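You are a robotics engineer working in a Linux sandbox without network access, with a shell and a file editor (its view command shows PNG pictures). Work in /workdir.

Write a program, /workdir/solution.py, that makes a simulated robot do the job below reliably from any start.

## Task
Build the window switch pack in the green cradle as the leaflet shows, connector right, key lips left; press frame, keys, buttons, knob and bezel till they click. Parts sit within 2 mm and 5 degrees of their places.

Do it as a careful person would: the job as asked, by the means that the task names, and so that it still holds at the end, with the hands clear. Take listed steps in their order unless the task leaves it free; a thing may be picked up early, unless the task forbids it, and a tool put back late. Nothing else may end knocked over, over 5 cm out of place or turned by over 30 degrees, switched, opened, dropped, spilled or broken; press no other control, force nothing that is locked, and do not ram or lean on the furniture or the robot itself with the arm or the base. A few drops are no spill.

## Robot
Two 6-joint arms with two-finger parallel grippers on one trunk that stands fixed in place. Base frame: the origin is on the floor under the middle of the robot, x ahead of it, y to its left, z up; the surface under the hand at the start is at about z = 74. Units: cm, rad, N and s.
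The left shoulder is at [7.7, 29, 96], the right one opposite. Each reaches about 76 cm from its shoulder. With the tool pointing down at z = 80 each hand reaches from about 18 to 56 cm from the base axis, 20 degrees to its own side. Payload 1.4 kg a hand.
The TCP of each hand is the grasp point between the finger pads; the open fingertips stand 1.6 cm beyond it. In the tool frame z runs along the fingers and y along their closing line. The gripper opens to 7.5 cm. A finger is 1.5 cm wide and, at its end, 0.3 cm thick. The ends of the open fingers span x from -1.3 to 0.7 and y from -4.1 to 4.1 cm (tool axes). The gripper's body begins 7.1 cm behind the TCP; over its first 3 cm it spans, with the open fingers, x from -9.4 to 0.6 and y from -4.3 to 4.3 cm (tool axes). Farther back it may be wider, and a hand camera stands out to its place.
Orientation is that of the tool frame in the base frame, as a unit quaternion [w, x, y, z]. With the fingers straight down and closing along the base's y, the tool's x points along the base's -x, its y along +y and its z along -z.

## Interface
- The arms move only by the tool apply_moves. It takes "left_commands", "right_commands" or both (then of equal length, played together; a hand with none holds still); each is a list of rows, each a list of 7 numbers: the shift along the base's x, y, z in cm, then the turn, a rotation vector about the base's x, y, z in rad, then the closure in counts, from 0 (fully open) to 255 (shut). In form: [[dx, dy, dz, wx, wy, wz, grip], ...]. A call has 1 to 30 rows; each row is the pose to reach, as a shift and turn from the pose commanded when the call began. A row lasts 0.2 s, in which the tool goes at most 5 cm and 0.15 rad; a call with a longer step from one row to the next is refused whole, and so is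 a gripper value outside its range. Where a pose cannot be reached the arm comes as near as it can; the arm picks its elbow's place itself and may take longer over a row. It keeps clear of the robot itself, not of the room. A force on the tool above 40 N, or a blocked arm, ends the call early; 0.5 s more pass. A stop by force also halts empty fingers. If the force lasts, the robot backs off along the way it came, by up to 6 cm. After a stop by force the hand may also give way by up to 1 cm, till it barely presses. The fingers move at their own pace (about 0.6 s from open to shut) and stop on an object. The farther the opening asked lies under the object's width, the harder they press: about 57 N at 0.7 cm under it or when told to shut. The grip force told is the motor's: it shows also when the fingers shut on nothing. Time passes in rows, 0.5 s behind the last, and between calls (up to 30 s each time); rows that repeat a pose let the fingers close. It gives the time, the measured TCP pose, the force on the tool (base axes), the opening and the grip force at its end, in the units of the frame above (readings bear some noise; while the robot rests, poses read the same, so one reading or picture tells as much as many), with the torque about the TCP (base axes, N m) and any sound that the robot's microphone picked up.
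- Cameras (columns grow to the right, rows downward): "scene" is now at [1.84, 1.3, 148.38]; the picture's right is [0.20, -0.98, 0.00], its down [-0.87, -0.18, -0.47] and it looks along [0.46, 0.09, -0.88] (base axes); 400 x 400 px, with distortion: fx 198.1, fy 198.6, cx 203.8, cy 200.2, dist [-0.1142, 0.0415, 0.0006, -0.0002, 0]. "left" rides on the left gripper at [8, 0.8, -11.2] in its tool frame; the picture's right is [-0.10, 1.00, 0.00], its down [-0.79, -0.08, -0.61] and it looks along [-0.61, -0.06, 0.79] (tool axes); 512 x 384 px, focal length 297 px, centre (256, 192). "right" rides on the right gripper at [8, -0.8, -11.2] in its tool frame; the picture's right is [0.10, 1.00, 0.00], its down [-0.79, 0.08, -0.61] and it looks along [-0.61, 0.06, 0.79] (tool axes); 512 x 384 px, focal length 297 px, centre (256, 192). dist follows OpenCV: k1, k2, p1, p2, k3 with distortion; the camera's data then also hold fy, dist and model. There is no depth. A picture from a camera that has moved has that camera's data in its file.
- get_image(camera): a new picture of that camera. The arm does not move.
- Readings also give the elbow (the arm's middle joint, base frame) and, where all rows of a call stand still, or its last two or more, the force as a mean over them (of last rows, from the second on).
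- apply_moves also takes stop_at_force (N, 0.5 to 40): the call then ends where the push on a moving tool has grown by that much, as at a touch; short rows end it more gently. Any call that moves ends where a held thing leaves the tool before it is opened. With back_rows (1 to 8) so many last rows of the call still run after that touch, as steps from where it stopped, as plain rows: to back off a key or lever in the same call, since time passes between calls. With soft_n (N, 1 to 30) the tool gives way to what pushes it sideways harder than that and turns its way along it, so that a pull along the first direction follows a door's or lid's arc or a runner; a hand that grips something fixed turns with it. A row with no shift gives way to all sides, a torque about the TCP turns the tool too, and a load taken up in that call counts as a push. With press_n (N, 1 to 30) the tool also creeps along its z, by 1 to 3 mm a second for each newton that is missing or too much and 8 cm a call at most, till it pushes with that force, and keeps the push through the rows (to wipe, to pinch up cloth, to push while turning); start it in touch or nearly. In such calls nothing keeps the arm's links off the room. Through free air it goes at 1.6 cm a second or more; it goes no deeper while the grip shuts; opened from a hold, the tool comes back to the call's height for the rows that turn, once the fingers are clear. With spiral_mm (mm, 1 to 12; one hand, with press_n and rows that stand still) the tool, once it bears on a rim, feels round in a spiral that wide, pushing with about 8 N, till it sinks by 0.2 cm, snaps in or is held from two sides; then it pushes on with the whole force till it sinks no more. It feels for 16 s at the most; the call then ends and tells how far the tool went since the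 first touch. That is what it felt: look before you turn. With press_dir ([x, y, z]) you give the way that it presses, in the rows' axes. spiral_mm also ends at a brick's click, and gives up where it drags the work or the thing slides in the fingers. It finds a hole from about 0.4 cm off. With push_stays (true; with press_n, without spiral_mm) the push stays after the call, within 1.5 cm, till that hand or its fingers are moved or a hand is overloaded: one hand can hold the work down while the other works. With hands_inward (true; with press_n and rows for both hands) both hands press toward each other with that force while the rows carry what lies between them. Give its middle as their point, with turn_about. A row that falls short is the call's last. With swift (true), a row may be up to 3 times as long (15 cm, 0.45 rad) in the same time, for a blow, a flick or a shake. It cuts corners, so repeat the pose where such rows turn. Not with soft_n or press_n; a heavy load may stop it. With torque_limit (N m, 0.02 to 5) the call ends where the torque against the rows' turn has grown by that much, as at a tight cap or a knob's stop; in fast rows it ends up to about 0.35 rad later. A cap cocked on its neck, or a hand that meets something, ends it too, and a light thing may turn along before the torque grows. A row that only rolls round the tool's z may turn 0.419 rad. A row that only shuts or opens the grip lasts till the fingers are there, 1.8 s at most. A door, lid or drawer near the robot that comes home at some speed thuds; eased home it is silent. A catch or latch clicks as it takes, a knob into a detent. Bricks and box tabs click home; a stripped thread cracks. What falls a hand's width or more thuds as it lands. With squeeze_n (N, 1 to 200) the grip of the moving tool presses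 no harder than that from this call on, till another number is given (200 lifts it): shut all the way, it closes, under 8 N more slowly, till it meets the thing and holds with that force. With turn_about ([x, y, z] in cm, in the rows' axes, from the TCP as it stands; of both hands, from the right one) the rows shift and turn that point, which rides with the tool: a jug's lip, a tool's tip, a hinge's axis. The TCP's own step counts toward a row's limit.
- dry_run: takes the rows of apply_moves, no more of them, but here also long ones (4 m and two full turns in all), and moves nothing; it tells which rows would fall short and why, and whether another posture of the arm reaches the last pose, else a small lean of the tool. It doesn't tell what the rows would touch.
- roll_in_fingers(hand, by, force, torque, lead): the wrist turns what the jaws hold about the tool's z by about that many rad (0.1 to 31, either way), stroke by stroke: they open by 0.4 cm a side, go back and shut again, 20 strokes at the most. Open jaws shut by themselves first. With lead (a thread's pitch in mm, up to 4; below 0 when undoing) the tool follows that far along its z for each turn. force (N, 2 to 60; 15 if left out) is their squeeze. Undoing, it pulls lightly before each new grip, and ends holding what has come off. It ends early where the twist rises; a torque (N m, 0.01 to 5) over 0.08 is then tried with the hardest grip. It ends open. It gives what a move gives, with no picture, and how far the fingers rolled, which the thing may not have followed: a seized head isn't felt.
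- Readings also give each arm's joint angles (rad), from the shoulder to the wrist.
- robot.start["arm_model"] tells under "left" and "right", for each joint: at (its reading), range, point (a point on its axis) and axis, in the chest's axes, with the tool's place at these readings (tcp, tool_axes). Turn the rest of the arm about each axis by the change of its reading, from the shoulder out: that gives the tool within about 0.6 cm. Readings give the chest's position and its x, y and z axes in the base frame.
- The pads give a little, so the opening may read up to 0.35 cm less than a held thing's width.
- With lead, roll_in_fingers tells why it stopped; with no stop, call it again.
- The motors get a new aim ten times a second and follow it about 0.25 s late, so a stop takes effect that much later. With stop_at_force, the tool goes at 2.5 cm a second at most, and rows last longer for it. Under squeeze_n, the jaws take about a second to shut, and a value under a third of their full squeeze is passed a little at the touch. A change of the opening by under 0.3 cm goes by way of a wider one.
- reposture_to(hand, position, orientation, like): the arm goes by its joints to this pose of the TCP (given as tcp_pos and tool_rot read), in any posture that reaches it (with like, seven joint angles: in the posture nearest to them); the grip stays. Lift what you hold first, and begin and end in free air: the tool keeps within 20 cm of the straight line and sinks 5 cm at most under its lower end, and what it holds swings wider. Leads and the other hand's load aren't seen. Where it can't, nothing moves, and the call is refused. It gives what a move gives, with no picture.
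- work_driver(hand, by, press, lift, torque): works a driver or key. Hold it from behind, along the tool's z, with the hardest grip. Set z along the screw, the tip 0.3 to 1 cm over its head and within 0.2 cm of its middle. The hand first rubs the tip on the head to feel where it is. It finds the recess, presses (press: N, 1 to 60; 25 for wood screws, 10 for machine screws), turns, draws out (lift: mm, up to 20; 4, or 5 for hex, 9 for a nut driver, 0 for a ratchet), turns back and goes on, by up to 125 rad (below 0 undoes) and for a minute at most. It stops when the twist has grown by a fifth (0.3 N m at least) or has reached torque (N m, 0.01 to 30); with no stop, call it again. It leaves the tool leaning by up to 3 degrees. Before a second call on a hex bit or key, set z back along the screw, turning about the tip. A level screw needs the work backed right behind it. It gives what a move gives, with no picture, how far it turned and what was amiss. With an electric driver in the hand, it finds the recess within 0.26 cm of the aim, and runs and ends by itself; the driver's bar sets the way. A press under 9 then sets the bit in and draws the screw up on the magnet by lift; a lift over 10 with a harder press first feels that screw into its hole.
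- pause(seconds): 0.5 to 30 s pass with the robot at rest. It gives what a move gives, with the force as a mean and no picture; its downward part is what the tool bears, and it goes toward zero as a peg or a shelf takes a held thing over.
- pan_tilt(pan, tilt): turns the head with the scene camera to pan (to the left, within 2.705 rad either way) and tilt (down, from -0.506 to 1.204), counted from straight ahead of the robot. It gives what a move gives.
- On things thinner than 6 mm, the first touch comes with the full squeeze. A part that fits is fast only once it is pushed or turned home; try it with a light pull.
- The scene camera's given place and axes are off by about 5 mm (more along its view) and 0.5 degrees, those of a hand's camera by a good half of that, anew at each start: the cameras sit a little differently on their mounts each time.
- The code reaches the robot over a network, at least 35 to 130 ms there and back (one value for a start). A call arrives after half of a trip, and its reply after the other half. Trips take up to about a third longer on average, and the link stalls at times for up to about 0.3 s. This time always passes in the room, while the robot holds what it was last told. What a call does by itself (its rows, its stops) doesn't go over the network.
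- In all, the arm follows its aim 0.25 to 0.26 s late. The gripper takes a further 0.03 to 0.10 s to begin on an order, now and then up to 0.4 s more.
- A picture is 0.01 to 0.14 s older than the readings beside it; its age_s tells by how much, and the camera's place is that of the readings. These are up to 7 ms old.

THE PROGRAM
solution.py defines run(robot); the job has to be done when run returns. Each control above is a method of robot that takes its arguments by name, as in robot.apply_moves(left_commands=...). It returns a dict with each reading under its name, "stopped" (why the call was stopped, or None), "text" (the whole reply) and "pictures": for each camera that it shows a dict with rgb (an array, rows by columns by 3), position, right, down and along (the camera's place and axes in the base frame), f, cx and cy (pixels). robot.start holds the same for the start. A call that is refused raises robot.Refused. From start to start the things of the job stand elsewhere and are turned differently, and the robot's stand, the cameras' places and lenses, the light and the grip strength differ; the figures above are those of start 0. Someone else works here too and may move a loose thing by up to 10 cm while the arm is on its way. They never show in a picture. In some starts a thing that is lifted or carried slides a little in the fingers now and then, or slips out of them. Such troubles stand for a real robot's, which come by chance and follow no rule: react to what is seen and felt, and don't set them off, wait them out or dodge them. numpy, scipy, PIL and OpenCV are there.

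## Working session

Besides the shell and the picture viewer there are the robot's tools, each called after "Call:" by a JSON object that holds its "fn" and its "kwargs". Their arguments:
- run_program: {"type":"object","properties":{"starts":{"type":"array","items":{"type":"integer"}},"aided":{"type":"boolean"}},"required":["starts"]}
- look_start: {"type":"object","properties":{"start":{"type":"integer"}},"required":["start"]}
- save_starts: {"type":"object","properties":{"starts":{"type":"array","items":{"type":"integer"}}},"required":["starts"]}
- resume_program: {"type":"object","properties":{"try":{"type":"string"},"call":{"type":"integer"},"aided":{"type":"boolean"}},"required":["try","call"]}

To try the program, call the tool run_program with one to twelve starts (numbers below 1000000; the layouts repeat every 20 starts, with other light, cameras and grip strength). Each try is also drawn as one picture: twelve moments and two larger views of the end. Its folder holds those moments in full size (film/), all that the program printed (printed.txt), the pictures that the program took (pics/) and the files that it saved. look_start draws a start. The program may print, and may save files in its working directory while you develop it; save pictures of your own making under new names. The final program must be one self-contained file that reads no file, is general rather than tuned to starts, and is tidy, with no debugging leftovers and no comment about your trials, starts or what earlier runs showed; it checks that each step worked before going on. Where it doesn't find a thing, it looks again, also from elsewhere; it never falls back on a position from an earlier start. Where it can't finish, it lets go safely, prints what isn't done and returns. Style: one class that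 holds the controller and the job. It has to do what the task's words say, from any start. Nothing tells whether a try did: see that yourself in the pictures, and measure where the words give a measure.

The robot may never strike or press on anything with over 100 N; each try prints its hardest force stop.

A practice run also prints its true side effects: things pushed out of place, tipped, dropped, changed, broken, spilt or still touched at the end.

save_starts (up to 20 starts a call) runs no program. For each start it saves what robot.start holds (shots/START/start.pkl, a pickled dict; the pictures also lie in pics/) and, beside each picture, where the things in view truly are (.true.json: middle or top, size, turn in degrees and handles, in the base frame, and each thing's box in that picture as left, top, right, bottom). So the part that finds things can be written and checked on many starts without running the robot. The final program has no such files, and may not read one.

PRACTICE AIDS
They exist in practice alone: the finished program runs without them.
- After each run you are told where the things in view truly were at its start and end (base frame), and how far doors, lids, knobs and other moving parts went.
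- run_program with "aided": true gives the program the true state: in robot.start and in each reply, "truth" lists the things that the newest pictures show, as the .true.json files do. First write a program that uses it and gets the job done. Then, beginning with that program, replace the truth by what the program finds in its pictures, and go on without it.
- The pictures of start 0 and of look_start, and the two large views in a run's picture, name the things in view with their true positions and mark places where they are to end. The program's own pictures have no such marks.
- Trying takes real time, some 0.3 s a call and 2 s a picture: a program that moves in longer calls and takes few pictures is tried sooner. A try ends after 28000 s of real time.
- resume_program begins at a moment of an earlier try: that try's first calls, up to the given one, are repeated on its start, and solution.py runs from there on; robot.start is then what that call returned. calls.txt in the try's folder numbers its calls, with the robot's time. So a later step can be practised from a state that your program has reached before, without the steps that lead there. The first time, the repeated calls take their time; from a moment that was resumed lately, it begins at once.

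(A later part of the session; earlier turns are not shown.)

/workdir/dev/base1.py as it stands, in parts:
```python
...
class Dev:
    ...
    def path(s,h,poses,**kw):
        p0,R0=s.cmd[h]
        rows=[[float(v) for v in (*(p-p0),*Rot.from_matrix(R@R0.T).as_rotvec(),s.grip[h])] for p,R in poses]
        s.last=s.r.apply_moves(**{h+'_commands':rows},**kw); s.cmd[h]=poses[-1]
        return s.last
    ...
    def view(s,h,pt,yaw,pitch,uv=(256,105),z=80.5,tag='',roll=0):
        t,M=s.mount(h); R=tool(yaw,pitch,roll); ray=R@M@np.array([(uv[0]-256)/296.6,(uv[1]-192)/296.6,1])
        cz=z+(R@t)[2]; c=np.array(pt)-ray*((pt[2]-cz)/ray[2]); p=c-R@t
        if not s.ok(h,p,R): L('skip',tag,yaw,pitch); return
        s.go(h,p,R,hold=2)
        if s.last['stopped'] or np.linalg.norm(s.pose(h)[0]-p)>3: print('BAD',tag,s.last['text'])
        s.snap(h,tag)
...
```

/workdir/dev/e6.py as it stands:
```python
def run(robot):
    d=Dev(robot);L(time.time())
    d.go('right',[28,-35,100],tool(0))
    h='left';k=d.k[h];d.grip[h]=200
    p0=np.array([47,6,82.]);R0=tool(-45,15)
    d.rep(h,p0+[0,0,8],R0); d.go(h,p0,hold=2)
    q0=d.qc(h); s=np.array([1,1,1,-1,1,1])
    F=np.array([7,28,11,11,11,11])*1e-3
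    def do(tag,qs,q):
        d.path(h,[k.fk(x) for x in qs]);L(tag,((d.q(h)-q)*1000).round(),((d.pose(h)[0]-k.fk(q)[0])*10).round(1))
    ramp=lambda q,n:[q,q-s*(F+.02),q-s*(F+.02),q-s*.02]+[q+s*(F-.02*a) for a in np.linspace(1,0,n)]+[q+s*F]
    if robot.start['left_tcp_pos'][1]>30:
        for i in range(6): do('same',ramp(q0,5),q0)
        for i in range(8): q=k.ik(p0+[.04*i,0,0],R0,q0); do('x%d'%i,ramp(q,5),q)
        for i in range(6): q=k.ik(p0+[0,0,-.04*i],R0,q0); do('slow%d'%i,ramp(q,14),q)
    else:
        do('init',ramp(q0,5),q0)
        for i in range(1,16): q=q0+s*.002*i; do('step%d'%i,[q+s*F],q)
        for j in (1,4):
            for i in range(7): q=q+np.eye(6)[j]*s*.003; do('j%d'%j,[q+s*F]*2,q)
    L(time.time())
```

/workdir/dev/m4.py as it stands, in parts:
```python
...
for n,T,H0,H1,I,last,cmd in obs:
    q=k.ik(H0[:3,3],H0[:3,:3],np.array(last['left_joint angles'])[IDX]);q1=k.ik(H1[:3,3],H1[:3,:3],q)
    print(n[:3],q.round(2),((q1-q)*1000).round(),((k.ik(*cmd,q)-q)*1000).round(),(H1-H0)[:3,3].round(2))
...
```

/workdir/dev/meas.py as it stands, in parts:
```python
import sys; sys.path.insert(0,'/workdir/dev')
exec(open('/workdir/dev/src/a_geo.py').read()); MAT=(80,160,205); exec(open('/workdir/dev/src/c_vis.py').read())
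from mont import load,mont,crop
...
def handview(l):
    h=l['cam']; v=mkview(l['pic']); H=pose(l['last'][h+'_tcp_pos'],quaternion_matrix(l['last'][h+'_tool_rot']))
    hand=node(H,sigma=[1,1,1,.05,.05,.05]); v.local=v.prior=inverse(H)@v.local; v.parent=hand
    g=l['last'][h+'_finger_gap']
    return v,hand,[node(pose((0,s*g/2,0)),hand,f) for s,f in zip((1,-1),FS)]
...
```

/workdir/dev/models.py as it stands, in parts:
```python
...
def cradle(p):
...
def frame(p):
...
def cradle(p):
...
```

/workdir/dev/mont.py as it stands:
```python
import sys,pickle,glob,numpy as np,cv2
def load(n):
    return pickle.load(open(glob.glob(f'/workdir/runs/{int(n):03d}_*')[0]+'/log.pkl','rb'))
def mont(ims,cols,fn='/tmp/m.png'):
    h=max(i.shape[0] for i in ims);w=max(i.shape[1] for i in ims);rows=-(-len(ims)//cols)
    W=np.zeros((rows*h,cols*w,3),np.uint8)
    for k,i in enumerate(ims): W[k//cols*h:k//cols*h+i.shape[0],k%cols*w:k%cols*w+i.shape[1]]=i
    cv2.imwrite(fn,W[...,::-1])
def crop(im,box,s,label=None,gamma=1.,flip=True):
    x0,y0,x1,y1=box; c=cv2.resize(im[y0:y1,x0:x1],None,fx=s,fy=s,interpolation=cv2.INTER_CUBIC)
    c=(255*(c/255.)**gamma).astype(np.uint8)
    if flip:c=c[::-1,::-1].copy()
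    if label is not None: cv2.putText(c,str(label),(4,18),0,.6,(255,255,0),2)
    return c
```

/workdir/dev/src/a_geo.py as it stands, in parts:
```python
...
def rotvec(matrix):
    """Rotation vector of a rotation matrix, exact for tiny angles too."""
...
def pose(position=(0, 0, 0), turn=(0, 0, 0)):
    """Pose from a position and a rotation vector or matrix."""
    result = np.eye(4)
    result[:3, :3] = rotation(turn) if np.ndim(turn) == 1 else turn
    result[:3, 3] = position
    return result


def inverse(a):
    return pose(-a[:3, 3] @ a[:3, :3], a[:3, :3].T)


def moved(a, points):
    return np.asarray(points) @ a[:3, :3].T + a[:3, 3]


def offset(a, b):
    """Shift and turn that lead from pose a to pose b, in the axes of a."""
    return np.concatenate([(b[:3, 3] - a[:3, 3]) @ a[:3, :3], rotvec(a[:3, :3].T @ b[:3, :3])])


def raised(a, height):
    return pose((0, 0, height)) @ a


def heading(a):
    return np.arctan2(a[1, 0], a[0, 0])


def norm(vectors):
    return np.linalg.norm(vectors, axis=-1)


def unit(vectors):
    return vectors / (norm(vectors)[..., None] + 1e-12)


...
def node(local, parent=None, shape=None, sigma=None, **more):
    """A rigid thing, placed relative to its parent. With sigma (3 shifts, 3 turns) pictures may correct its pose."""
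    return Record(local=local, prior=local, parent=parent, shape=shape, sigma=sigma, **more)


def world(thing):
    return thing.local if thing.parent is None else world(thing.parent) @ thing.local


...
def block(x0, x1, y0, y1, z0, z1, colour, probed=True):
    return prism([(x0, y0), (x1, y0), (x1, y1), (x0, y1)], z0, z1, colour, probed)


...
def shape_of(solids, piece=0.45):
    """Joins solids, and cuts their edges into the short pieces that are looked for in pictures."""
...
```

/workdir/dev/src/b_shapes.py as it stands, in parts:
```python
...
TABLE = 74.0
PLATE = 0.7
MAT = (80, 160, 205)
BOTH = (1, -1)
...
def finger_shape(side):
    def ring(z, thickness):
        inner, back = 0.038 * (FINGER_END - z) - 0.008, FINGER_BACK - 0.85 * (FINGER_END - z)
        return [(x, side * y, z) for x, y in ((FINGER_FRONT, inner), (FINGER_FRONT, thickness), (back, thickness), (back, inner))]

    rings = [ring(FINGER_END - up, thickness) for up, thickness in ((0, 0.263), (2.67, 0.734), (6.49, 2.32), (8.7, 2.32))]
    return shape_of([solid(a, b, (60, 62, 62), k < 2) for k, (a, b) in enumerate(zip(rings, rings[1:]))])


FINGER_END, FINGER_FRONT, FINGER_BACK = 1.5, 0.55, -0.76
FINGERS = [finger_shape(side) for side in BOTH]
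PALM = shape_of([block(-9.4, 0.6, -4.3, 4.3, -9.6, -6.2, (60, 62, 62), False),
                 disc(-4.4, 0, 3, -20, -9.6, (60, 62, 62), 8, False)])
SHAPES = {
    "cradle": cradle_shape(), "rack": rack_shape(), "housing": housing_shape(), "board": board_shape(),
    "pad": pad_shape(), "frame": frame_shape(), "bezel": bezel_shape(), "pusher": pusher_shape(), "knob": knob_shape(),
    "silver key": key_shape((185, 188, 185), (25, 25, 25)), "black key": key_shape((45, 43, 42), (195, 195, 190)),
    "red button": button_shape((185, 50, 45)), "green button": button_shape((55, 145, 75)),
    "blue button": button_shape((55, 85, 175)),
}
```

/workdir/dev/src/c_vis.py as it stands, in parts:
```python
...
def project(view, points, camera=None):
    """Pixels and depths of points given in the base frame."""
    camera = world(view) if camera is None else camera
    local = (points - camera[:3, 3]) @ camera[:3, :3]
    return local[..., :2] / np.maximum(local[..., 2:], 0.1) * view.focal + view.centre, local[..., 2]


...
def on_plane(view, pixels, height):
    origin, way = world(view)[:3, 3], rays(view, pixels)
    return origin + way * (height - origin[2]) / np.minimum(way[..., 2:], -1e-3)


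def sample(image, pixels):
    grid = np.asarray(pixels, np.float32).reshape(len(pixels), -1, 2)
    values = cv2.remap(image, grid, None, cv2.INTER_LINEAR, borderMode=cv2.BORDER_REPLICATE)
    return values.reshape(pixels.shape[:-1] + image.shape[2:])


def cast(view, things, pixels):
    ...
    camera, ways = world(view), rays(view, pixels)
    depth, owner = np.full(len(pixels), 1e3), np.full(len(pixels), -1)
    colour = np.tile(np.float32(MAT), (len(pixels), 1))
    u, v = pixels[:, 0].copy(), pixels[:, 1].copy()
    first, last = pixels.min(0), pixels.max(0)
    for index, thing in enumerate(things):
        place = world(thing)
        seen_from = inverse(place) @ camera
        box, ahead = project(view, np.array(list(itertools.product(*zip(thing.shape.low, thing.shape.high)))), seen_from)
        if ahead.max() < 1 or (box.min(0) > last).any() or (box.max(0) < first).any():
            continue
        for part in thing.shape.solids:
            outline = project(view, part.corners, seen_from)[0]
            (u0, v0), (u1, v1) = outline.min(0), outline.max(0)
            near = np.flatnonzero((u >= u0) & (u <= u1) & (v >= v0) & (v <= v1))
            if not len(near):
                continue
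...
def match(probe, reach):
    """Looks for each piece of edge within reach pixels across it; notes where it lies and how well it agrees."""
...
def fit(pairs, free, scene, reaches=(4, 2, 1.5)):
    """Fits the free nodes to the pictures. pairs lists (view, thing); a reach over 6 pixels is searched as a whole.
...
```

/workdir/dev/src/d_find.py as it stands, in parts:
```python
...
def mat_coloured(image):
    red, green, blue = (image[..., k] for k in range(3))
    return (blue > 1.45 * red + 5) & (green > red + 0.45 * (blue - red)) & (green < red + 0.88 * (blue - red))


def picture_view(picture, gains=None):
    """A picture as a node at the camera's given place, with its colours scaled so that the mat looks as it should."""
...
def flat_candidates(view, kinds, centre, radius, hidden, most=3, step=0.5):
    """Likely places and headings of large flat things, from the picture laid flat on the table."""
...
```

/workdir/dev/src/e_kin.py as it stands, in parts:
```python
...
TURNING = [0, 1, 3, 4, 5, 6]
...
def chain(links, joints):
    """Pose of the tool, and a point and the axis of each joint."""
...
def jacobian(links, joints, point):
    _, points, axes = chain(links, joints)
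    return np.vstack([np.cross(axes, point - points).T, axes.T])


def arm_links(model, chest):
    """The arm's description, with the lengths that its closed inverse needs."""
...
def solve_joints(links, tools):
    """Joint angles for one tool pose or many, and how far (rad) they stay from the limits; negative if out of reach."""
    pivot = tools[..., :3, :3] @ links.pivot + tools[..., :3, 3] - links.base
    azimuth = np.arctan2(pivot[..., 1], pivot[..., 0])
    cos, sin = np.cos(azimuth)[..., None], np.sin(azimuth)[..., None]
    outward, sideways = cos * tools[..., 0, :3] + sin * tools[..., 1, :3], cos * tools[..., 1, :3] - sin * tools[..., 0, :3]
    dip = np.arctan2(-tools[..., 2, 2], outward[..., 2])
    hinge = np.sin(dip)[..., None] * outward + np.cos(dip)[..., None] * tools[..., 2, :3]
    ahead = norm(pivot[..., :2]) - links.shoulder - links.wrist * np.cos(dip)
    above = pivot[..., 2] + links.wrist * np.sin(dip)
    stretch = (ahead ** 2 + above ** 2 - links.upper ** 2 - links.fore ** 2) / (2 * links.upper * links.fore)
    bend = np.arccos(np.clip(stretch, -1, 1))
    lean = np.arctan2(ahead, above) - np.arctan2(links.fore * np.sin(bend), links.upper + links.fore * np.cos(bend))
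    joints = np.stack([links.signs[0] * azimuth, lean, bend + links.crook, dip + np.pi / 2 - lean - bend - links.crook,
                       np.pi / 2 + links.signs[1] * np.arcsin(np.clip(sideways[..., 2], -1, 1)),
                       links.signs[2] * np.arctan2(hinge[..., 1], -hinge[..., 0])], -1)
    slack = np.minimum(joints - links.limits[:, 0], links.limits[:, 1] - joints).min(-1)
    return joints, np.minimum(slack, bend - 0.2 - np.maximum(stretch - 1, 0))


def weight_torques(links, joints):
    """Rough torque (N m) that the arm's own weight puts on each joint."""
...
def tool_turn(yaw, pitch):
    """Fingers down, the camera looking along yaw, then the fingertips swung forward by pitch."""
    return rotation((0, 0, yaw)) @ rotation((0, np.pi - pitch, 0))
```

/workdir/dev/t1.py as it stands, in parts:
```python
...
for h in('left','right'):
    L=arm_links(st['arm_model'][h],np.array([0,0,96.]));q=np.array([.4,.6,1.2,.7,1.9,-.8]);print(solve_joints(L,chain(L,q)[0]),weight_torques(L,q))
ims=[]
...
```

```bash
cd /workdir/dev; python3 - <<'E'
import re
s=open('src/e_kin.py').read()
s+='''

def arm_spheres(links, tools, joints):
    """Centres and radii of spheres that cover the arm and its hand."""
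    azimuth, lean, dip = links.signs[0] * joints[..., 0], joints[..., 1:2], joints[..., 1:4].sum(-1, keepdims=True) - np.pi / 2
    outward, up = np.stack([np.cos(azimuth), np.sin(azimuth), 0 * azimuth], -1), np.array([0, 0, 1])
    elbow = links.base + (links.shoulder + links.upper * np.sin(lean)) * outward + links.upper * np.cos(lean) * up
    wrist = carried(tools, links.pivot[None])[..., 0, :] - links.wrist * (np.cos(dip) * outward - np.sin(dip) * up)
    forearm = elbow[..., None, :] + np.linspace(0, 1, 6)[:, None] * (wrist - elbow)[..., None, :]
    return np.concatenate([carried(tools, HAND_SPHERES[:, :3]), forearm], -2), np.r_[HAND_SPHERES[:, 3], [5.0] * 6]


def finger_points(gap):
    """Points on the outside of both fingers, in the tool frame."""
    return np.vstack([(FINGER_SKIN + (0, gap / 2, 0)) * (1, side, 1) for side in BOTH])


def distance_to(things, points):
    """Distance from each point to the nearest of the things' bounding boxes; negative inside."""
    nearest = np.full(points.shape[:-1], 99.0)
    for thing in things:
        low, high = thing.shape.low, thing.shape.high
        beyond = np.abs(moved(inverse(world(thing)), points) - (low + high) / 2) - (high - low) / 2
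        nearest = np.minimum(nearest, norm(np.maximum(beyond, 0)) + np.minimum(beyond.max(-1), 0))
    return nearest


def eased(length):
    """Fractions of a way in steps of at most 1 / length, with a gentle start and end."""
    speeds = np.r_[0.5, np.ones(int(max(length - 0.35, 0))), 0.6, 0.25] if length > 0.4 else np.array([0.7, 0.3])
    return np.cumsum(speeds) / speeds.sum()


def line_between(start, end, step):
    change = offset(start, end)
    return np.array([start @ pose(change[:3] * part, change[3:] * part)
                     for part in eased(max(norm(change[:3]) / step, norm(change[3:]) / 0.12))])
'''
open('src/e_kin.py','w').write(s)
s=open('src/a_geo.py').read()
s=s.replace('''def offset(a, b):''','''def carried(poses, points):
    """Like moved, for many poses at once."""
    return points @ np.swapaxes(poses[..., :3, :3], -1, -2) + poses[..., None, :3, 3]


def offset(a, b):''')
open('src/a_geo.py','w').write(s)
s=open('src/b_shapes.py').read()
s=s.replace('''    rings = [ring(FINGER_END - up, thickness) for up, thickness in ((0, 0.263), (2.67, 0.734), (6.49, 2.32), (8.7, 2.32))]
''','''    rings = [ring(FINGER_END - up, thickness) for up, thickness in FINGER_PROFILE]
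''')
s=s.replace('''FINGERS = [finger_shape(side) for side in BOTH]
''','''FINGER_PROFILE = np.array([(0, 0.263), (2.67, 0.734), (6.49, 2.32), (8.7, 2.32)])
FINGERS = [finger_shape(side) for side in BOTH]
FINGER_SKIN = np.array([(x, y, FINGER_END - up) for up in (0, 0.4, 0.8, 1.3, 2, 2.8, 4, 5.5)
                        for x in np.linspace(FINGER_FRONT + 0.05, FINGER_BACK - 0.85 * up, int(3.6 + min(up, 3) * 1.4))
                        for y in (0, np.interp(up, *FINGER_PROFILE.T))])
HAND_SPHERES = np.array([(x, y, -8.6, 3.2) for x in (-7, -2) for y in (-3.4, 3.4)]
                        + [(-4.4, 0, -13, 4), (-4.4, 0, -17, 4.5), (3, 0, -12.5, 2.2), (8.6, 0, -12, 3)])
''')
open('src/b_shapes.py','w').write(s)
E
cat >> src/d_find.py <<'E'


def surroundings(view, cradle):
    """The mat's extent in the cradle's frame, and the leaflet and the walls as things to keep clear of."""
    across, away = np.arange(-60, 60, 0.5), np.arange(-40, 60, 0.5)
    grid = np.stack([*np.meshgrid(across, away), np.full((len(away), len(across)), -PLATE)], -1)
    pixels = project(view, moved(cradle, grid))[0]
    colours = sample(cv2.GaussianBlur(view.image, (0, 0), 0.7), pixels) * sample(view.usable, pixels)[..., None]
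    mat = ndimage.binary_opening(mat_coloured(colours) & (colours[..., 2] > 70), np.ones((3, 3)))
    labels = ndimage.label(ndimage.binary_dilation(mat, iterations=4))[0]
    mat &= labels == np.bincount(labels[mat]).argmax()
    low, high = np.percentile(grid[mat][:, :2], (0.3, 99.7), axis=0)
    walls = [block(high[0] + 1, high[0] + 30, -90, 90, -1, 90, MAT), block(-90, 90, high[1] + 6, high[1] + 30, -1, 90, MAT)]
    things = [node(cradle, shape=shape_of([wall], 50)) for wall in walls]

    paper = (colours.min(-1) > 95) & (colours[..., 0] > 0.85 * colours[..., 2]) & (grid[..., 1] > 8)
    beyond = ndimage.uniform_filter1d(paper * 1.0, 30, axis=0, origin=-15)
    foot = paper & ~np.roll(paper, 1, 0) & np.roll(mat, 3, 0) & (beyond > 0.3)
    x, y = grid[foot & (grid[..., 1] < high[1] - 3)][:, :2].T
    lines = [(slope, level) for slope in np.arange(-0.3, 0.3, 0.015) for level in np.arange(8, 40, 0.25)]
    slope, level = max(lines, key=lambda line: np.exp(-((y - line[0] * x - line[1]) / 0.6) ** 2).sum())
    strip = paper[np.searchsorted(away, level + slope * across) + np.arange(1, 4)[:, None], np.arange(len(across))].any(0)
    strip = strip * 1.0 - mat[np.searchsorted(away, level + 2 + slope * across), np.arange(len(across))]
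    middle = across[np.convolve(strip * (across > low[0]) * (across < high[0]), np.ones(84), "same").argmax()]
    stand = pose((middle, level + slope * middle, -PLATE), (0, 0, np.arctan(slope))) @ pose(turn=(-0.5, 0, 0))
    return (low, high), node(cradle @ stand, shape=SHAPES["leaflet"]), things
E
sed -i 's|    "blue button": button_shape((55, 85, 175)),|    "blue button": button_shape((55, 85, 175)),\n    "leaflet": shape_of([block(-21.5, 21.5, 0, 12, -1, 27, (205, 200, 188), False)]),\n    "chest": shape_of([block(-12, 17, -38, 38, 86, 90, (60, 60, 60), False)]),|' src/b_shapes.py
cat > src/f_move.py <<'E'


# --------------------------------------------------------------------------------------------------------- the job

OPEN = 7.5
CRUISE = TABLE + 6.0
BACKSTEP = 0.009


class Setback(Exception):
    """A step did not work out; the job looks again and tries anew."""


class SwitchPackBuilder:
    """Drives both arms by what the cameras show, and builds the pack."""

    def __init__(self, robot):
        self.robot = robot
        self.arms = []
        for name in ("left", "right"):
            links = arm_links(robot.start["arm_model"][name], np.array(robot.start["chest position"]))
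            self.arms.append(Record(name=name, links=links, opening=OPEN, held=None, aim=None, adrift=True, gains=None,
                                    zero=np.zeros(6), sag=np.zeros(6)))
        self.note(robot.start)
        for arm in self.arms:
            arm.aim = chain(arm.links, arm.joints)[0]
            arm.given_mount = arm.mount = inverse(arm.aim) @ picture_view(robot.start["pictures"][arm.name]).local
        self.room = [node(np.eye(4), shape=SHAPES["chest"])]
        self.fixtures, self.loose, self.built = [], [], []

    # ------------------------------------------------------------------------------------------------------ moving

    def other(self, arm):
        return self.arms[arm is self.arms[0]]

    def note(self, reply):
        """Takes in the readings. The joint angles are rounded, so they are trimmed to the finer position."""
        self.reply = reply
        for arm in self.arms:
            joints, tcp = np.array(reply[arm.name + "_joint angles"])[TURNING], np.array(reply[arm.name + "_tcp_pos"])
            lever = jacobian(arm.links, joints, tcp)[:3]
            arm.joints = joints + lever.T @ np.linalg.solve(lever @ lever.T + 30 * np.eye(3), tcp - chain(arm.links, joints)[0][:3, 3])
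            arm.gap = reply[arm.name + "_finger_gap"]

    def misreading(self, arm, joints):
        return arm.zero

    def tool(self, arm, joints=None):
        """Where the hand truly is, as far as is known."""
        joints = arm.joints if joints is None else joints
        return chain(arm.links, joints + self.misreading(arm, joints))[0]

    def readings_for(self, arm, tool):
        joints = solve_joints(arm.links, tool)[0]
        return joints - self.misreading(arm, joints - self.misreading(arm, joints))

    def friction(self, arm, joints):
        """How far each joint trails its aim."""
        return np.array([0.007, 0.012, 0.011, 0.011, 0.011, 0.011]) + np.array([0, 0.0014, 0, 0, 0, 0]) * np.abs(weight_torques(arm.links, joints))

    def send(self, arm, aims, **options):
        """Sends aims for the joints, one a row, with more rows between them where a step would be too long."""
        poses, last = [], solve_joints(arm.links, arm.aim)[0]
        for aim in np.clip(aims, arm.links.limits[:, 0] + 0.01, arm.links.limits[:, 1] - 0.01):
            step = offset(chain(arm.links, last)[0], chain(arm.links, aim)[0])
            count = int(max(norm(step[:3]) / 4.7, norm(step[3:]) / 0.143)) + 1
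            poses += [chain(arm.links, last + (aim - last) * (k + 1) / count)[0] for k in range(count)]
            last = aim
        for batch in np.array_split(poses, (len(poses) + 29) // 30):
            rows = [[*map(float, goal[:3, 3] - arm.aim[:3, 3]), *map(float, rotvec(goal[:3, :3] @ arm.aim[:3, :3].T)),
                     round(255 * (1 - arm.opening / OPEN))] for goal in batch]
            self.note(self.robot.apply_moves(**{arm.name + "_commands": rows}, **options))
            arm.aim = batch[-1]
            if self.reply["stopped"] or any("out of reach" in key for key in self.reply):
                arm.aim, arm.adrift = chain(arm.links, arm.joints)[0], True
                raise Setback(f"the {arm.name} arm stopped short: {self.reply['stopped']}")

    def anchor(self, arm):
        """Rows count from the last aim; this sets that aim to a known pose."""
        arm.aim, arm.adrift = chain(arm.links, arm.joints)[0], False
        turn = rotvec(arm.aim[:3, :3])
        quaternion = [np.cos(norm(turn) / 2), *unit(turn) * np.sin(norm(turn) / 2)]
        self.note(self.robot.reposture_to(hand=arm.name, position=arm.aim[:3, 3].tolist(), orientation=[*map(float, quaternion)],
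                                          like=self.reply[arm.name + "_joint angles"]))

    def follow(self, arm, tools, rest=1, **options):
        """Leads the hand through true poses; each joint is aimed ahead by what its friction holds it back."""
        aims, last, lead = [], arm.joints, np.zeros(6)
        for tool in tools:
            joints = self.readings_for(arm, tool)
            lead = np.clip(lead + (joints - last) / 0.003, -1, 1)
            aims.append(joints + arm.sag + lead * self.friction(arm, joints))
            last = joints
        self.send(arm, aims + aims[-1:] * rest, **options)
        arm.last = Record(aim=aims[-1], lead=lead, wanted=last)

    def clearance(self, arm, tools, with_other=True):
        """How far the arm and its hand stay from the room and from the other arm, for each tool pose."""
        centres, radii = self.outline(arm, tools)
        gap = np.minimum(distance_to(self.room, centres), centres[..., 2] - TABLE) - radii
        if with_other:
            others, other_radii = self.outline(self.other(arm), self.tool(self.other(arm)))
            gap = np.minimum(gap, (norm(centres[..., None, :] - others) - other_radii).min(-1) - radii - 1.5)
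        return gap.min(-1)

    def outline(self, arm, tools):
        centres, radii = arm_spheres(arm.links, tools, solve_joints(arm.links, tools)[0])
        fingers = np.array([(x, side * arm.opening / 2, z) for side in BOTH for x, z in ((-0.3, 0.6), (-1.4, -1.8), (-2.6, -4.4))])
        return np.concatenate([centres, carried(tools, fingers)], -2), np.r_[radii, [0.9, 1.8, 2.6] * 2]

    def route(self, arm, target, height):
        """Poses from where the hand is: up to the height, across, and down to the target."""
        def lifted(tool):
            points = finger_points(arm.opening)
            if arm.held:
                points = np.vstack([points, moved(arm.held.local, box_corners(arm.held.shape))])
            return raised(tool, max(0, height - moved(tool, points)[:, 2].min()))

        start = self.tool(arm)
        first, last = lifted(start), lifted(target)
        ends = solve_joints(arm.links, np.array([first, last]))[0]
        turns = [chain(arm.links, ends[0] + (ends[1] - ends[0]) * part)[0] for part in np.linspace(0, 1, 6)]
        length = max(norm(last[:3, 3] - first[:3, 3]) / 4.2, sum(norm(offset(a, b)[3:]) for a, b in zip(turns, turns[1:])) / 0.125)
        across = []
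        for part in eased(length):
            swung = chain(arm.links, ends[0] + (ends[1] - ends[0]) * part)[0]
            straight = lifted(pose(first[:3, 3] + (last[:3, 3] - first[:3, 3]) * part, swung[:3, :3]))
            across.append(straight if solve_joints(arm.links, straight)[1] > 0.05 else lifted(swung))
        up = list(line_between(start, first, 3)) if first[2, 3] > start[2, 3] + 0.3 else []
        down = list(line_between(last, target, 3)) if last[2, 3] > target[2, 3] else []
        return up, across, down

    def travel(self, arm, target, rest=2):
        """Takes the hand to a pose through free air; the other arm makes way if need be."""
        for make_way in (False, True):
            if make_way:
                self.withdraw(self.other(arm))
            routes = [self.route(arm, target, CRUISE + extra) for extra in (0, 6, 14)]
            gaps = [self.clearance(arm, np.array(across)).min() for _, across, _ in routes]
            best = np.argmax(np.minimum(gaps, 1))
            if gaps[best] > 0.5:
                break
        self.follow(arm, sum(routes[best], []), rest)

    def withdraw(self, arm):
        """Folds the arm back in front of its shoulder."""
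        home = pose(arm.links.base + (21, 0, 5), tool_turn(0, 0.1))
        routes = [self.route(arm, home, CRUISE + extra) for extra in (0, 6, 14)]
        self.follow(arm, sum(max(routes, key=lambda route: min(self.clearance(arm, np.array(route[1])).min(), 1)), []))

    def vantages(self, arm, point, distances, pixels, pitches=(-15, 0, 10, 20, 30)):
        """Tool poses within reach from which the hand's camera shows the point at one of the pixels."""
        tools = []
        for yaw, pitch in itertools.product(np.radians(np.arange(-150, 151, 15)), np.radians(pitches)):
            turn = tool_turn(yaw, pitch)
            for distance, (column, row) in itertools.product(distances, pixels):
                sight = moved(arm.mount, unit(np.array([column - 256, row - 192, 297.0])) * distance)
                tools.append(pose(point - turn @ sight, turn))
        tools = np.array(tools)
        return tools[(solve_joints(arm.links, tools)[1] > 0.12) & (tools[:, 2, 3] > CRUISE + 1)]
E
python3 - <<'E'
s=open('/workdir/dev/src/a_geo.py').read()
s+='''

def box_corners(shape):
    return np.array(list(itertools.product(*zip(shape.low, shape.high))))
'''
open('/workdir/dev/src/a_geo.py','w').write(s)
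s=open('/workdir/dev/src/c_vis.py').read()
s=s.replace("np.array(list(itertools.product(*zip(thing.shape.low, thing.shape.high))))","box_corners(thing.shape)")
open('/workdir/dev/src/c_vis.py','w').write(s)
E
cat > lib.py <<'E'
import glob,pickle,sys,time,json,os
open('/tmp/all.py','w').write(''.join(open(f).read() for f in sorted(glob.glob('/workdir/dev/src/*.py'))))
exec(compile(open('/tmp/all.py').read(),'/tmp/all.py','exec'))
from mont import mont,crop
np.set_printoptions(precision=2,suppress=True,linewidth=190)
def rundir(n,s=None): return sorted(glob.glob(f'/workdir/runs/{int(n):03d}_start'+('*' if s is None else str(s))))[0]
def u8(im,gamma=1): return np.clip(255*(np.maximum(im,0)/255)**gamma,0,255).astype(np.uint8)
def draw(view,found,s=2,box=None,gamma=.7,flip=True):
    im=cv2.resize(u8(view.image,gamma),None,fx=s,fy=s,interpolation=cv2.INTER_CUBIC); allp=[]
    for p in found:
        if not p or p.view is not view: continue
        px=project(view,moved(world(p.thing),p.points))[0]; allp.append(px)
        for a,d,m,w in zip(px,p.along,p.miss,p.score):
            c=(0,255,0) if abs(m)<.5 and w>.5 else (255,255,0) if abs(m)<1 and w>.5 else (255,0,0)
            cv2.line(im,tuple((((a-d*.25+.5)*s-.5)*16).astype(int)),tuple((((a+d*.25+.5)*s-.5)*16).astype(int)),c,1,cv2.LINE_AA,4)
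    if box=='auto':
        P=np.vstack(allp); box=np.r_[np.maximum(P.min(0)-10,0),P.max(0)+10].astype(int)
    if box is not None: im=im[int(box[1]*s):int(box[3]*s),int(box[0]*s):int(box[2]*s)]
    return im[::-1,::-1].copy() if flip else im
E
cat > t2.py <<'E'
from lib import *
ims=[]
for s in range(20):
    st=pickle.load(open(f'../shots/{s}/start.pkl','rb'));v=picture_view(st['pictures']['scene'])
    m=mat_coloured(cv2.GaussianBlur(v.image,(0,0),1))&(v.image[...,2]>90)
    c=np.median(on_plane(v,np.argwhere(m)[:,::-1],74),0);t=time.time()
    T=flat_candidates(v,['cradle'],c,40,np.zeros(m.shape,bool),1)['cradle'][0]
    if T[:2,1]@T[:2,3]<0:T=T@pose(turn=(0,0,np.pi))
    T[2,3]=74.7
    n=node(T,shape=SHAPES['cradle'],sigma=[2,2,.01,.001,.001,.1]); r=fit([(v,n)],[n],[n],(7,3,2,1.5)); T=n.local
    ext,lf,w=surroundings(v,T)
    print(s,T[:2,3].round(1),round(np.degrees(heading(T)),1),r.share,ext,offset(T,lf.local)[[0,1,5]])
    im=u8(v.image); P=project(v,moved(lf.local,[(-21,0,0),(21,0,0),(21,0,26.5),(-21,0,26.5)]))[0]; cv2.polylines(im,[P.round().astype(np.int32)],True,(255,0,0))
    ims.append(im[30:270,60:360])
mont(ims,5)
E
python3 t2.py
```

```text
0 [50.5  7.9] -45.6 [0.78] (array([-32.5, -26.5]), array([41., 40.])) [-18.5   35.36  -0.06]
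1 [ 45.5 -10.9] -89.7 [0.98] (array([-32.5, -26.5]), array([40.5, 30. ])) [-9.5  18.18  0.06]
2 [51.7 18.2] -44.9 [0.] (array([-32.5, -25.5]), array([39. , 43.5])) [ 1.5  17.45 -0.03]
3 [47.1 11.1] -45.5 [1.] (array([-33. , -26.5]), array([40.5, 44. ])) [ 2.5  20.01  0.1 ]
4 [53.8 11.5] -45.0 [0.07] (array([-32.5, -26. ]), array([40.5, 44. ])) [ 3.5  21.91  0.04]
5 [ 51.  -29.7] -90.0 [0.] (array([-32.5, -26. ]), array([41. , 44.5])) [-3.5  19.59  0.04]
6 [46.4 11.5] -45.0 [0.] (array([-32.5, -26. ]), array([40.  , 39.17])) [ 9.   21.37 -0.01]
7 [ 55.2 -10.1] -90.0 [0.] (array([-32.5, -25.5]), array([39.5, 42.5])) [-5.   19.9   0.12]
8 [49.1  8.3] -45.0 [0.] (array([-32.5, -26. ]), array([40. , 43.5])) [ 9.5  21.25  0.1 ]
9 [50.5  7.3] -45.5 [1.] (array([-32.5, -26. ]), array([40.5, 43.5])) [ 1.   18.45 -0.04]
10 [ 46.1 -34.2] -89.6 [1.] (array([-31.5, -26.5]), array([40., 22.])) [12.   17.85 -0.07]
11 [51.1  7.5] -45.2 [1.] (array([-33. , -26.5]), array([41.  , 44.02])) [-0.5 17.5  0. ]
12 [49.2  8.5] -44.9 [0.98] (array([-32.5, -26.5]), array([41. , 41.5])) [-4.   18.32  0.04]
13 [49.3  7.7] -45.1 [1.] (array([-31.5, -26. ]), array([39.5, 38. ])) [ 3.   17.91 -0.03]
14 [46.8 10.7] -45.6 [0.99] (array([-32.5, -26.5]), array([40.5, 39.5])) [-4.5  19.94  0.17]
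15 [52.9 10.7] -45.7 [0.55] (array([-32., -26.]), array([39.5, 39.5])) [ 7.5 18.5  0. ]
16 [47.5 12.5] -44.4 [0.87] (array([-32. , -26.5]), array([41. , 43.5])) [-5.   19.52 -0.1 ]
17 [49.6  9.5] -45.7 [0.71] (array([-32.5, -26. ]), array([39.5, 42. ])) [-5.   18.22 -0.04]
18 [46.4 11.8] -45.0 [0.96] (array([-32.5, -26. ]), array([40.5, 43. ])) [-0.5  21.76 -0.01]
19 [47.3 12.1] -45.0 [0.] (array([-33. , -26.5]), array([40., 44.])) [ 1.   20.19 -0.06]
```

View /tmp/m.png

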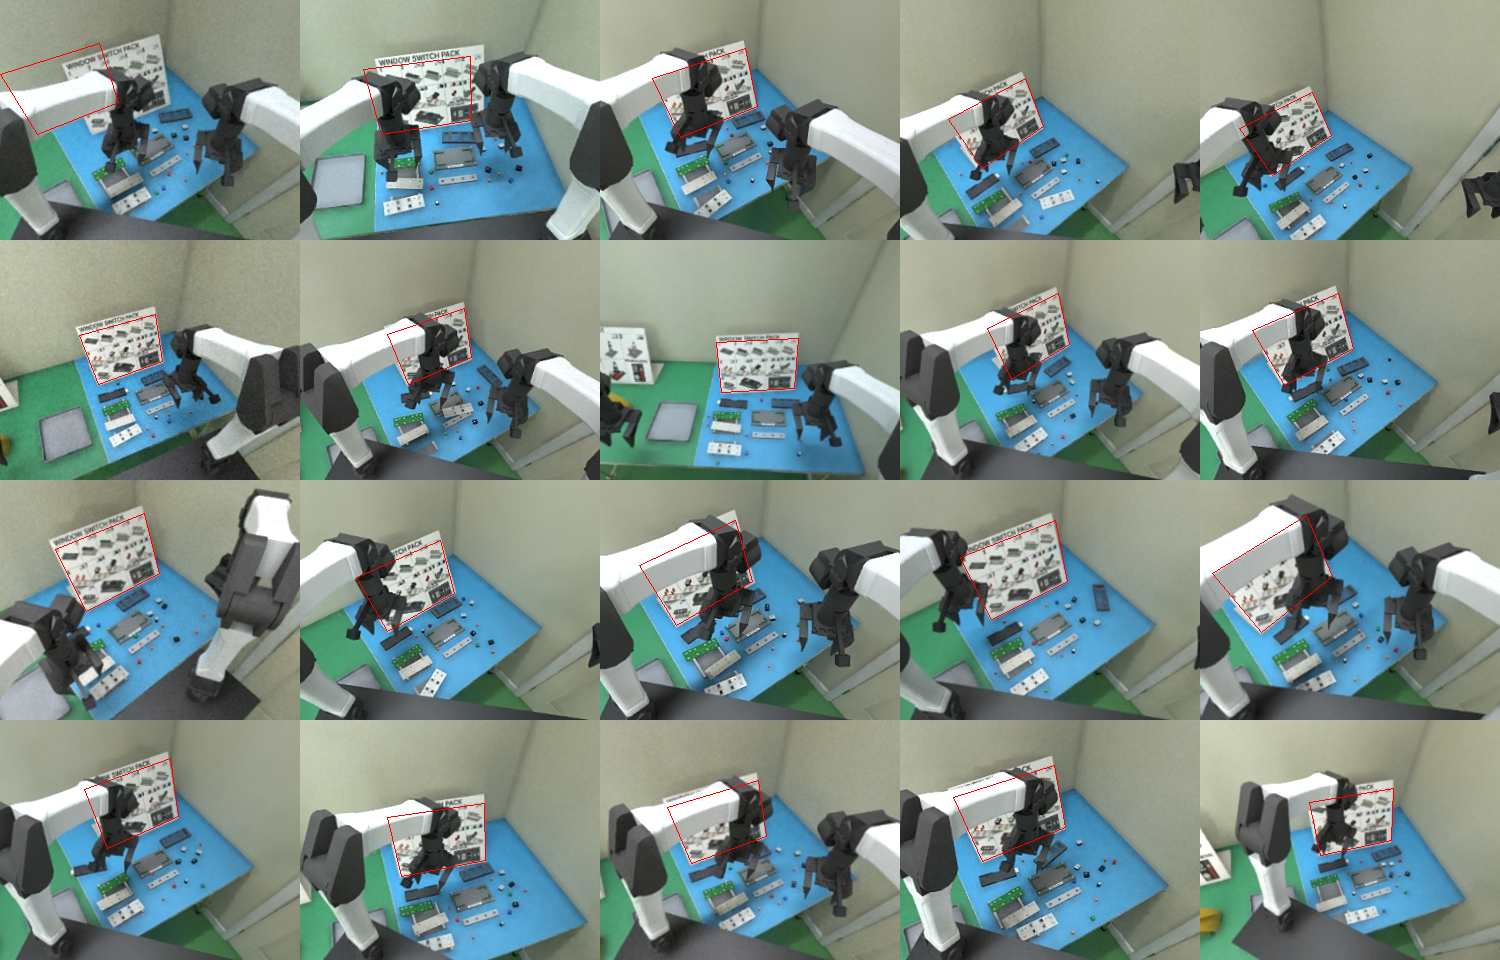

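```bash
cd /workdir/dev; python3 -c "
from lib import *
for s in range(20):
    st=pickle.load(open(f'../shots/{s}/start.pkl','rb'))
    print(s,np.round(st['left_tcp_pos']),np.round(st['right_tcp_pos']),np.array(st['right_joint angles'])[TURNING].round(1),st['head pan, tilt'],round(st['pictures']['scene']['f']))
"
```

```text
0 [30. 13. 95.] [ 31. -12.  96.] [0.5 0.3 1.6 1.3 1.6 0.5] [0.199, 1.086] 198
1 [32.  8. 96.] [ 34. -19.  96.] [0.3 0.3 1.6 1.3 1.6 0.3] [-0.131, 1.089] 204
2 [32. 24. 98.] [27. -4. 96.] [0.8 0.3 1.5 1.3 1.6 0.8] [0.251, 1.072] 198
3 [34. 21. 96.] [ 29. -41.  95.] [-0.4  0.1  1.8  1.2  1.6 -0.4] [0.115, 1.007] 180
4 [ 32.  23. 101.] [ 28. -43.  95.] [-0.5  0.1  1.8  1.2  1.6 -0.5] [0.028, 0.922] 180
5 [32. 35. 95.] [ 28. -32.  96.] [-0.1 -0.   2.   1.2  1.6 -0.1] [-0.422, 1.021] 169
6 [ 30.  14. 100.] [ 31. -11.  96.] [0.6 0.3 1.6 1.3 1.6 0.6] [0.255, 1.056] 170
7 [29. 43. 95.] [ 34. -21.  96.] [0.3 0.2 1.7 1.2 1.6 0.3] [0.038, 0.92] 182
8 [35. 18. 96.] [ 31. -12.  96.] [0.5 0.3 1.6 1.3 1.6 0.5] [0.209, 1.089] 174
9 [35. 18. 96.] [ 26. -46.  95.] [-0.6  0.1  1.8  1.2  1.6 -0.6] [0.108, 1.094] 184
10 [27. -4. 96.] [ 16. -54. 101.] [-1.   0.   1.7  1.4  1.6 -1. ] [-0.702, 1.052] 213
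11 [31. 25. 99.] [ 29. -42.  99.] [-0.4  0.1  1.7  1.4  1.6 -0.4] [0.138, 1.077] 183
12 [31. 11. 99.] [ 30. -14.  98.] [0.5 0.2 1.6 1.3 1.6 0.5] [0.183, 1.114] 204
13 [33. 31. 98.] [ 30. -40.  97.] [-0.3  0.1  1.7  1.3  1.6 -0.3] [0.176, 1.103] 202
14 [ 31.  13. 101.] [ 31. -12.  96.] [0.6 0.3 1.6 1.3 1.6 0.5] [0.129, 1.122] 208
15 [34. 20. 96.] [ 28. -43.  99.] [-0.5  0.1  1.7  1.4  1.6 -0.4] [0.243, 1.096] 195
16 [32. 23. 96.] [ 29. -42.  97.] [-0.4  0.1  1.7  1.3  1.6 -0.4] [0.456, 0.991] 199
17 [31. 12. 99.] [ 30. -14.  99.] [0.5 0.2 1.6 1.4 1.6 0.5] [0.286, 1.094] 184
18 [35. 17. 96.] [ 27. -45. 101.] [-0.5  0.1  1.6  1.4  1.6 -0.5] [0.279, 1.075] 210
19 [37. 25. 96.] [ 29. -41.  95.] [-0.4  0.1  1.8  1.2  1.6 -0.4] [0.471, 1.1] 168
```

```bash
cd /workdir/dev; sed -i 's/block(-21.5, 21.5, 0, 12, -1, 27,/block(-21.5, 21.5, 0, 12, -1, 30,/' src/b_shapes.py
cat > src/g_see.py <<'E'

    # ------------------------------------------------------------------------------------------------------ seeing

    def find_cradle(self):
        for arm in self.arms:
            self.anchor(arm)
            arm.opening = 0.6
            self.withdraw(arm)
        view = picture_view(self.robot.get_image(camera="scene")["pictures"]["scene"])
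        mat = mat_coloured(cv2.GaussianBlur(view.image, (0, 0), 1)) & (view.image[..., 2] > 90)
        middle = np.median(on_plane(view, np.argwhere(mat)[:, ::-1], TABLE), 0)
        place = flat_candidates(view, ["cradle"], middle, 40, mat & False, 1)["cradle"][0]
        place = pose((*place[:2, 3], TABLE + PLATE), (0, 0, heading(place) + np.pi * (place[:2, 1] @ place[:2, 3] < 0)))
        self.cradle = node(place, shape=SHAPES["cradle"])
        self.mat, self.leaflet, walls = surroundings(view, place)
        self.room += [self.leaflet] + walls
E
cat > tap.py <<'E'


# ======== DEV HARNESS
import pickle, time, traceback, re, os
LOG=open('log.txt','w')
np.set_printoptions(precision=2,suppress=True,linewidth=220)
def L(*a): print(*a,file=LOG,flush=True)
USUAL=re.compile(r"(left|right)_(tcp_pos|tool_rot|ft_force|mean force|torque|finger_gap|grip_force|joint angles|elbow)|stopped|text|time|chest|head pan|pictures|truth|(left|right) joints allow")
class Tap:
    def __init__(s,robot):
        s.r=robot; s.start=robot.start; s.Refused=robot.Refused; s.n=0; s.f=open('calls.pkl','wb'); pickle.dump(('start',{},dict(robot.start)),s.f); s.t=0; s.odd=[]
    def mark(s,tag,**kw): pickle.dump(('mark',dict(kw,tag=tag),None),s.f); s.f.flush()
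    def __getattr__(s,name):
        def call(**kw):
            s.n+=1
            out=getattr(s.r,name)(**kw); o=dict(out)
            o['pictures']={c:{**p,'rgb':None} for c,p in (out.get('pictures') or {}).items()}; o['n']=s.n
            pickle.dump((name,kw,o),s.f); s.f.flush(); s.t=out.get('time',s.t)
            odd={k:v for k,v in out.items() if not USUAL.match(k)}
            if out.get('stopped'): odd['stopped']=out['stopped']
            if odd and not (name=='dry_run' and not any('short' in k for k in odd)): L('   !',s.n,name,str(odd)[:300]); s.odd.append(odd)
            return out
        return call
E
cat >> lib.py <<'E'
def calls(d,pics=True):
    f=open(d+'/calls.pkl','rb');out=[]
    while True:
        try: c=pickle.load(f)
        except Exception: return out
        if pics and c[0]=='get_image':
            for cam,p in c[2]['pictures'].items(): p['rgb']=cv2.imread(f"{d}/pics/{c[2]['n']:03d}_{cam}.png")[...,::-1]
        out.append(c)
E
cat > e7.py <<'E'
def run(robot):
    t=Tap(robot); b=SwitchPackBuilder(t); b.find_cradle(); rng=np.random.default_rng(0)
    c=b.cradle.local; L(c,b.mat,b.leaflet.local)
    for arm in b.arms:
        V=b.vantages(arm,moved(c,(0,-2,0)),(18,22,28),[(256,90),(170,110),(340,110)],(-20,-10,0,10,20,30,40))
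        V=V[b.clearance(arm,V)>2]; L(arm.name,len(V))
        if len(V)<5: continue
        for k in range(34):
            cand=rng.choice(len(V),3); J=solve_joints(arm.links,V[cand])[0]
            v=V[cand[np.abs(J-arm.joints).max(1).argmin()]]
            arm.opening=(0.6,3,0.6,6)[k//3%4]
            try: b.travel(arm,v)
            except Setback as e: L(e); b.anchor(arm); continue
            L(arm.name,k,t.t,((arm.joints-arm.last.wanted)*1000).round(),arm.last.lead)
            t.mark('view',arm=arm.name,joints=arm.joints,gap=arm.gap,last=vars(arm.last)); t.get_image(camera=arm.name)
            if k%6==5:
                q=arm.joints-arm.last.lead*0.02; b.follow(arm,[chain(arm.links,q)[0]],2)
                t.mark('view',arm=arm.name,joints=arm.joints,gap=arm.gap,last=vars(arm.last)); t.get_image(camera=arm.name)
        b.withdraw(arm)
E
cat src/*.py tap.py e7.py > ../solution.py; python3 -m py_compile ../solution.py
```

```text
(no output)
```

Call:
{"fn": "run_program", "kwargs": {"starts": [0,1,3], "aided": true}}

```text
start 0: the program ran to its end; ended at 212 s after 163 calls; force stops 0; side effects: none; picture: runs/010_start0/film.png
truly, at the start (base frame, cm): dark grey housing middle [48.8, 21.3, 74.9], turned -50.0 degrees; green circuit board middle [36.4, 23.7, 75.4], turned -47.0 degrees; silicone key pad middle [30.8, 15.3, 75.5], turned -49.0 degrees; orange pusher middle [54.9, -10.3, 75.0], turned 49.0 degrees; orange pusher middle [61.3, -17.2, 75.0], turned -13.0 degrees; orange pusher middle [50.1, -7.4, 75.0], turned 111.0 degrees; orange pusher middle [37.4, -8.1, 75.0], turned -38.0 degrees; white guide frame middle [24.7, 11.5, 75.7], turned -48.0 degrees; silver window key middle [59.9, 8.5, 74.9], turned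 -61.0 degrees; silver window key middle [64.5, -4.9, 74.9], turned -56.0 degrees; black window key middle [59.0, -0.6, 74.9], turned -62.0 degrees; black window key middle [58.5, -6.1, 74.9], turned -75.0 degrees; red push button middle [39.2, -1.1, 74.7], turned 80.0 degrees; blue push button middle [32.5, 0.3, 74.7], turned -71.0 degrees; green push button middle [30.1, 2.6, 74.7], turned -155.0 degrees; black mirror knob middle [47.8, -13.2, 75.0], turned 45.0 degrees
truly, at the end (base frame, cm): dark grey housing middle [48.8, 21.3, 74.9], turned -50.0 degrees; green circuit board middle [36.4, 23.7, 75.4], turned -47.0 degrees; silicone key pad middle [30.8, 15.3, 75.5], turned -49.0 degrees; orange pusher middle [50.1, -7.4, 75.0], turned 111.0 degrees; orange pusher middle [37.4, -8.1, 75.0], turned -38.0 degrees; white guide frame middle [24.7, 11.5, 75.7], turned -48.0 degrees; silver window key middle [59.9, 8.5, 74.9], turned -61.0 degrees; silver window key middle [64.5, -4.9, 74.9], turned -56.0 degrees; black window key middle [59.0, -0.6, 74.9], turned -62.0 degrees; black window key middle [58.5, -6.1, 74.9], turned -75.0 degrees; red push button middle [39.2, -1.1, 74.7], turned 80.0 degrees; blue push button middle [32.5, 0.3, 74.7], turned -71.0 degrees; green push button middle [30.1, 2.6, 74.7], turned -155.0 degrees; black mirror knob middle [47.8, -13.2, 75.0], turned 45.0 degrees; grey trim bezel middle [71.0, 0.3, 74.7], turned -67.0 degrees; grey tray middle [13.7, 38.4, 75.1], turned -45.0 degrees

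start 1: the program ran to its end; ended at 215 s after 163 calls; force stops 0; side effects: none; picture: runs/010_start1/film.png
truly, at the start (base frame, cm): dark grey housing middle [55.8, 13.3, 74.9], turned -94.0 degrees; green circuit board middle [46.0, 11.3, 75.4], turned -90.0 degrees; silicone key pad middle [36.6, 11.3, 75.5], turned -99.0 degrees; orange pusher middle [42.8, 20.5, 75.0], turned 120.0 degrees; orange pusher middle [33.4, -21.7, 75.0], turned 154.0 degrees; orange pusher middle [35.6, -26.1, 75.0], turned 153.0 degrees; orange pusher middle [52.7, -29.1, 75.0], turned -58.0 degrees; white guide frame middle [28.1, 12.0, 75.7], turned -84.0 degrees; silver window key middle [48.3, -22.1, 74.9], turned -78.0 degrees; silver window key middle [48.8, -30.5, 74.9], turned -74.0 degrees; black window key middle [38.3, -22.3, 74.9], turned -122.0 degrees; black window key middle [37.3, -34.7, 74.9], turned -114.0 degrees; red push button middle [33.6, 1.1, 74.7], turned -158.0 degrees; blue push button middle [32.3, -30.2, 74.7], turned -154.0 degrees; green push button middle [40.5, 0.7, 74.7], turned -128.0 degrees; black mirror knob middle [27.1, -0.2, 75.0], turned 138.0 degrees
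truly, at the end (base frame, cm): dark grey housing middle [55.8, 13.3, 74.9], turned -94.0 degrees; green circuit board middle [46.0, 11.3, 75.4], turned -90.0 degrees; silicone key pad middle [36.6, 11.3, 75.5], turned -99.0 degrees; orange pusher middle [33.4, -21.7, 75.0], turned 154.0 degrees; orange pusher middle [35.6, -26.1, 75.0], turned 153.0 degrees; orange pusher middle [52.7, -29.1, 75.0], turned -58.0 degrees; white guide frame middle [28.1, 12.0, 75.7], turned -84.0 degrees; silver window key middle [48.3, -22.1, 74.9], turned -78.0 degrees; silver window key middle [48.8, -30.5, 74.9], turned -74.0 degrees; black window key middle [38.3, -22.3, 74.9], turned -122.0 degrees; black window key middle [37.3, -34.7, 74.9], turned -114.0 degrees; red push button middle [33.6, 1.1, 74.7], turned -158.0 degrees; blue push button middle [32.3, -30.2, 74.7], turned -154.0 degrees; green push button middle [40.5, 0.7, 74.7], turned -128.0 degrees; grey trim bezel middle [55.9, -13.7, 74.7], turned -98.0 degrees; grey tray middle [41.8, 37.5, 75.1], turned -90.0 degrees

start 3: the program ran to its end; ended at 217 s after 163 calls; force stops 0; side effects: none; picture: runs/010_start3/film.png
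truly, at the start (base frame, cm): dark grey housing middle [37.3, 32.9, 74.9], turned -42.0 degrees; green circuit board middle [29.5, 28.3, 75.2], turned -45.0 degrees; silicone key pad middle [25.8, 19.8, 75.5], turned -43.0 degrees; orange pusher middle [41.4, 45.5, 75.0], turned -30.0 degrees; orange pusher middle [34.6, 15.6, 75.0], turned -57.0 degrees; orange pusher middle [50.9, 17.4, 75.0], turned 76.0 degrees; orange pusher middle [44.9, -10.6, 75.0], turned -147.0 degrees; white guide frame middle [34.3, -0.9, 74.7], turned 115.0 degrees; silver window key middle [54.9, -2.5, 74.9], turned -64.0 degrees; silver window key middle [48.4, -3.2, 74.9], turned -60.0 degrees; black window key middle [52.5, 2.0, 74.9], turned -90.0 degrees; black window key middle [55.3, -9.9, 74.9], turned -174.0 degrees; red push button middle [52.4, 13.7, 74.7], turned -38.0 degrees; green push button middle [58.7, -4.2, 74.7], turned 150.0 degrees; black mirror knob middle [44.8, -19.0, 75.0], turned 99.0 degrees; grey trim bezel middle [62.1, 7.5, 74.7], turned -49.0 degrees
truly, at the end (base frame, cm): dark grey housing middle [37.3, 32.9, 74.9], turned -42.0 degrees; green circuit board middle [29.5, 28.3, 75.2], turned -45.0 degrees; silicone key pad middle [25.8, 19.8, 75.5], turned -43.0 degrees; orange pusher middle [50.9, 17.4, 75.0], turned 76.0 degrees; orange pusher middle [44.9, -10.6, 75.0], turned -147.0 degrees; white guide frame middle [34.3, -0.9, 74.7], turned 115.0 degrees; silver window key middle [54.9, -2.5, 74.9], turned -64.0 degrees; silver window key middle [48.4, -3.2, 74.9], turned -60.0 degrees; black window key middle [52.5, 2.0, 74.9], turned -90.0 degrees; black window key middle [55.3, -9.9, 74.9], turned -174.0 degrees; red push button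 middle [52.4, 13.7, 74.7], turned -38.0 degrees; green push button middle [58.7, -4.2, 74.7], turned 150.0 degrees; black mirror knob middle [44.8, -19.0, 75.0], turned 99.0 degrees; grey trim bezel middle [62.1, 7.5, 74.7], turned -49.0 degrees; grey tray middle [10.1, 41.9, 75.1], turned -45.0 degrees; leaflet middle [67.0, 31.0, 87.3], turned -42.0 degrees
```

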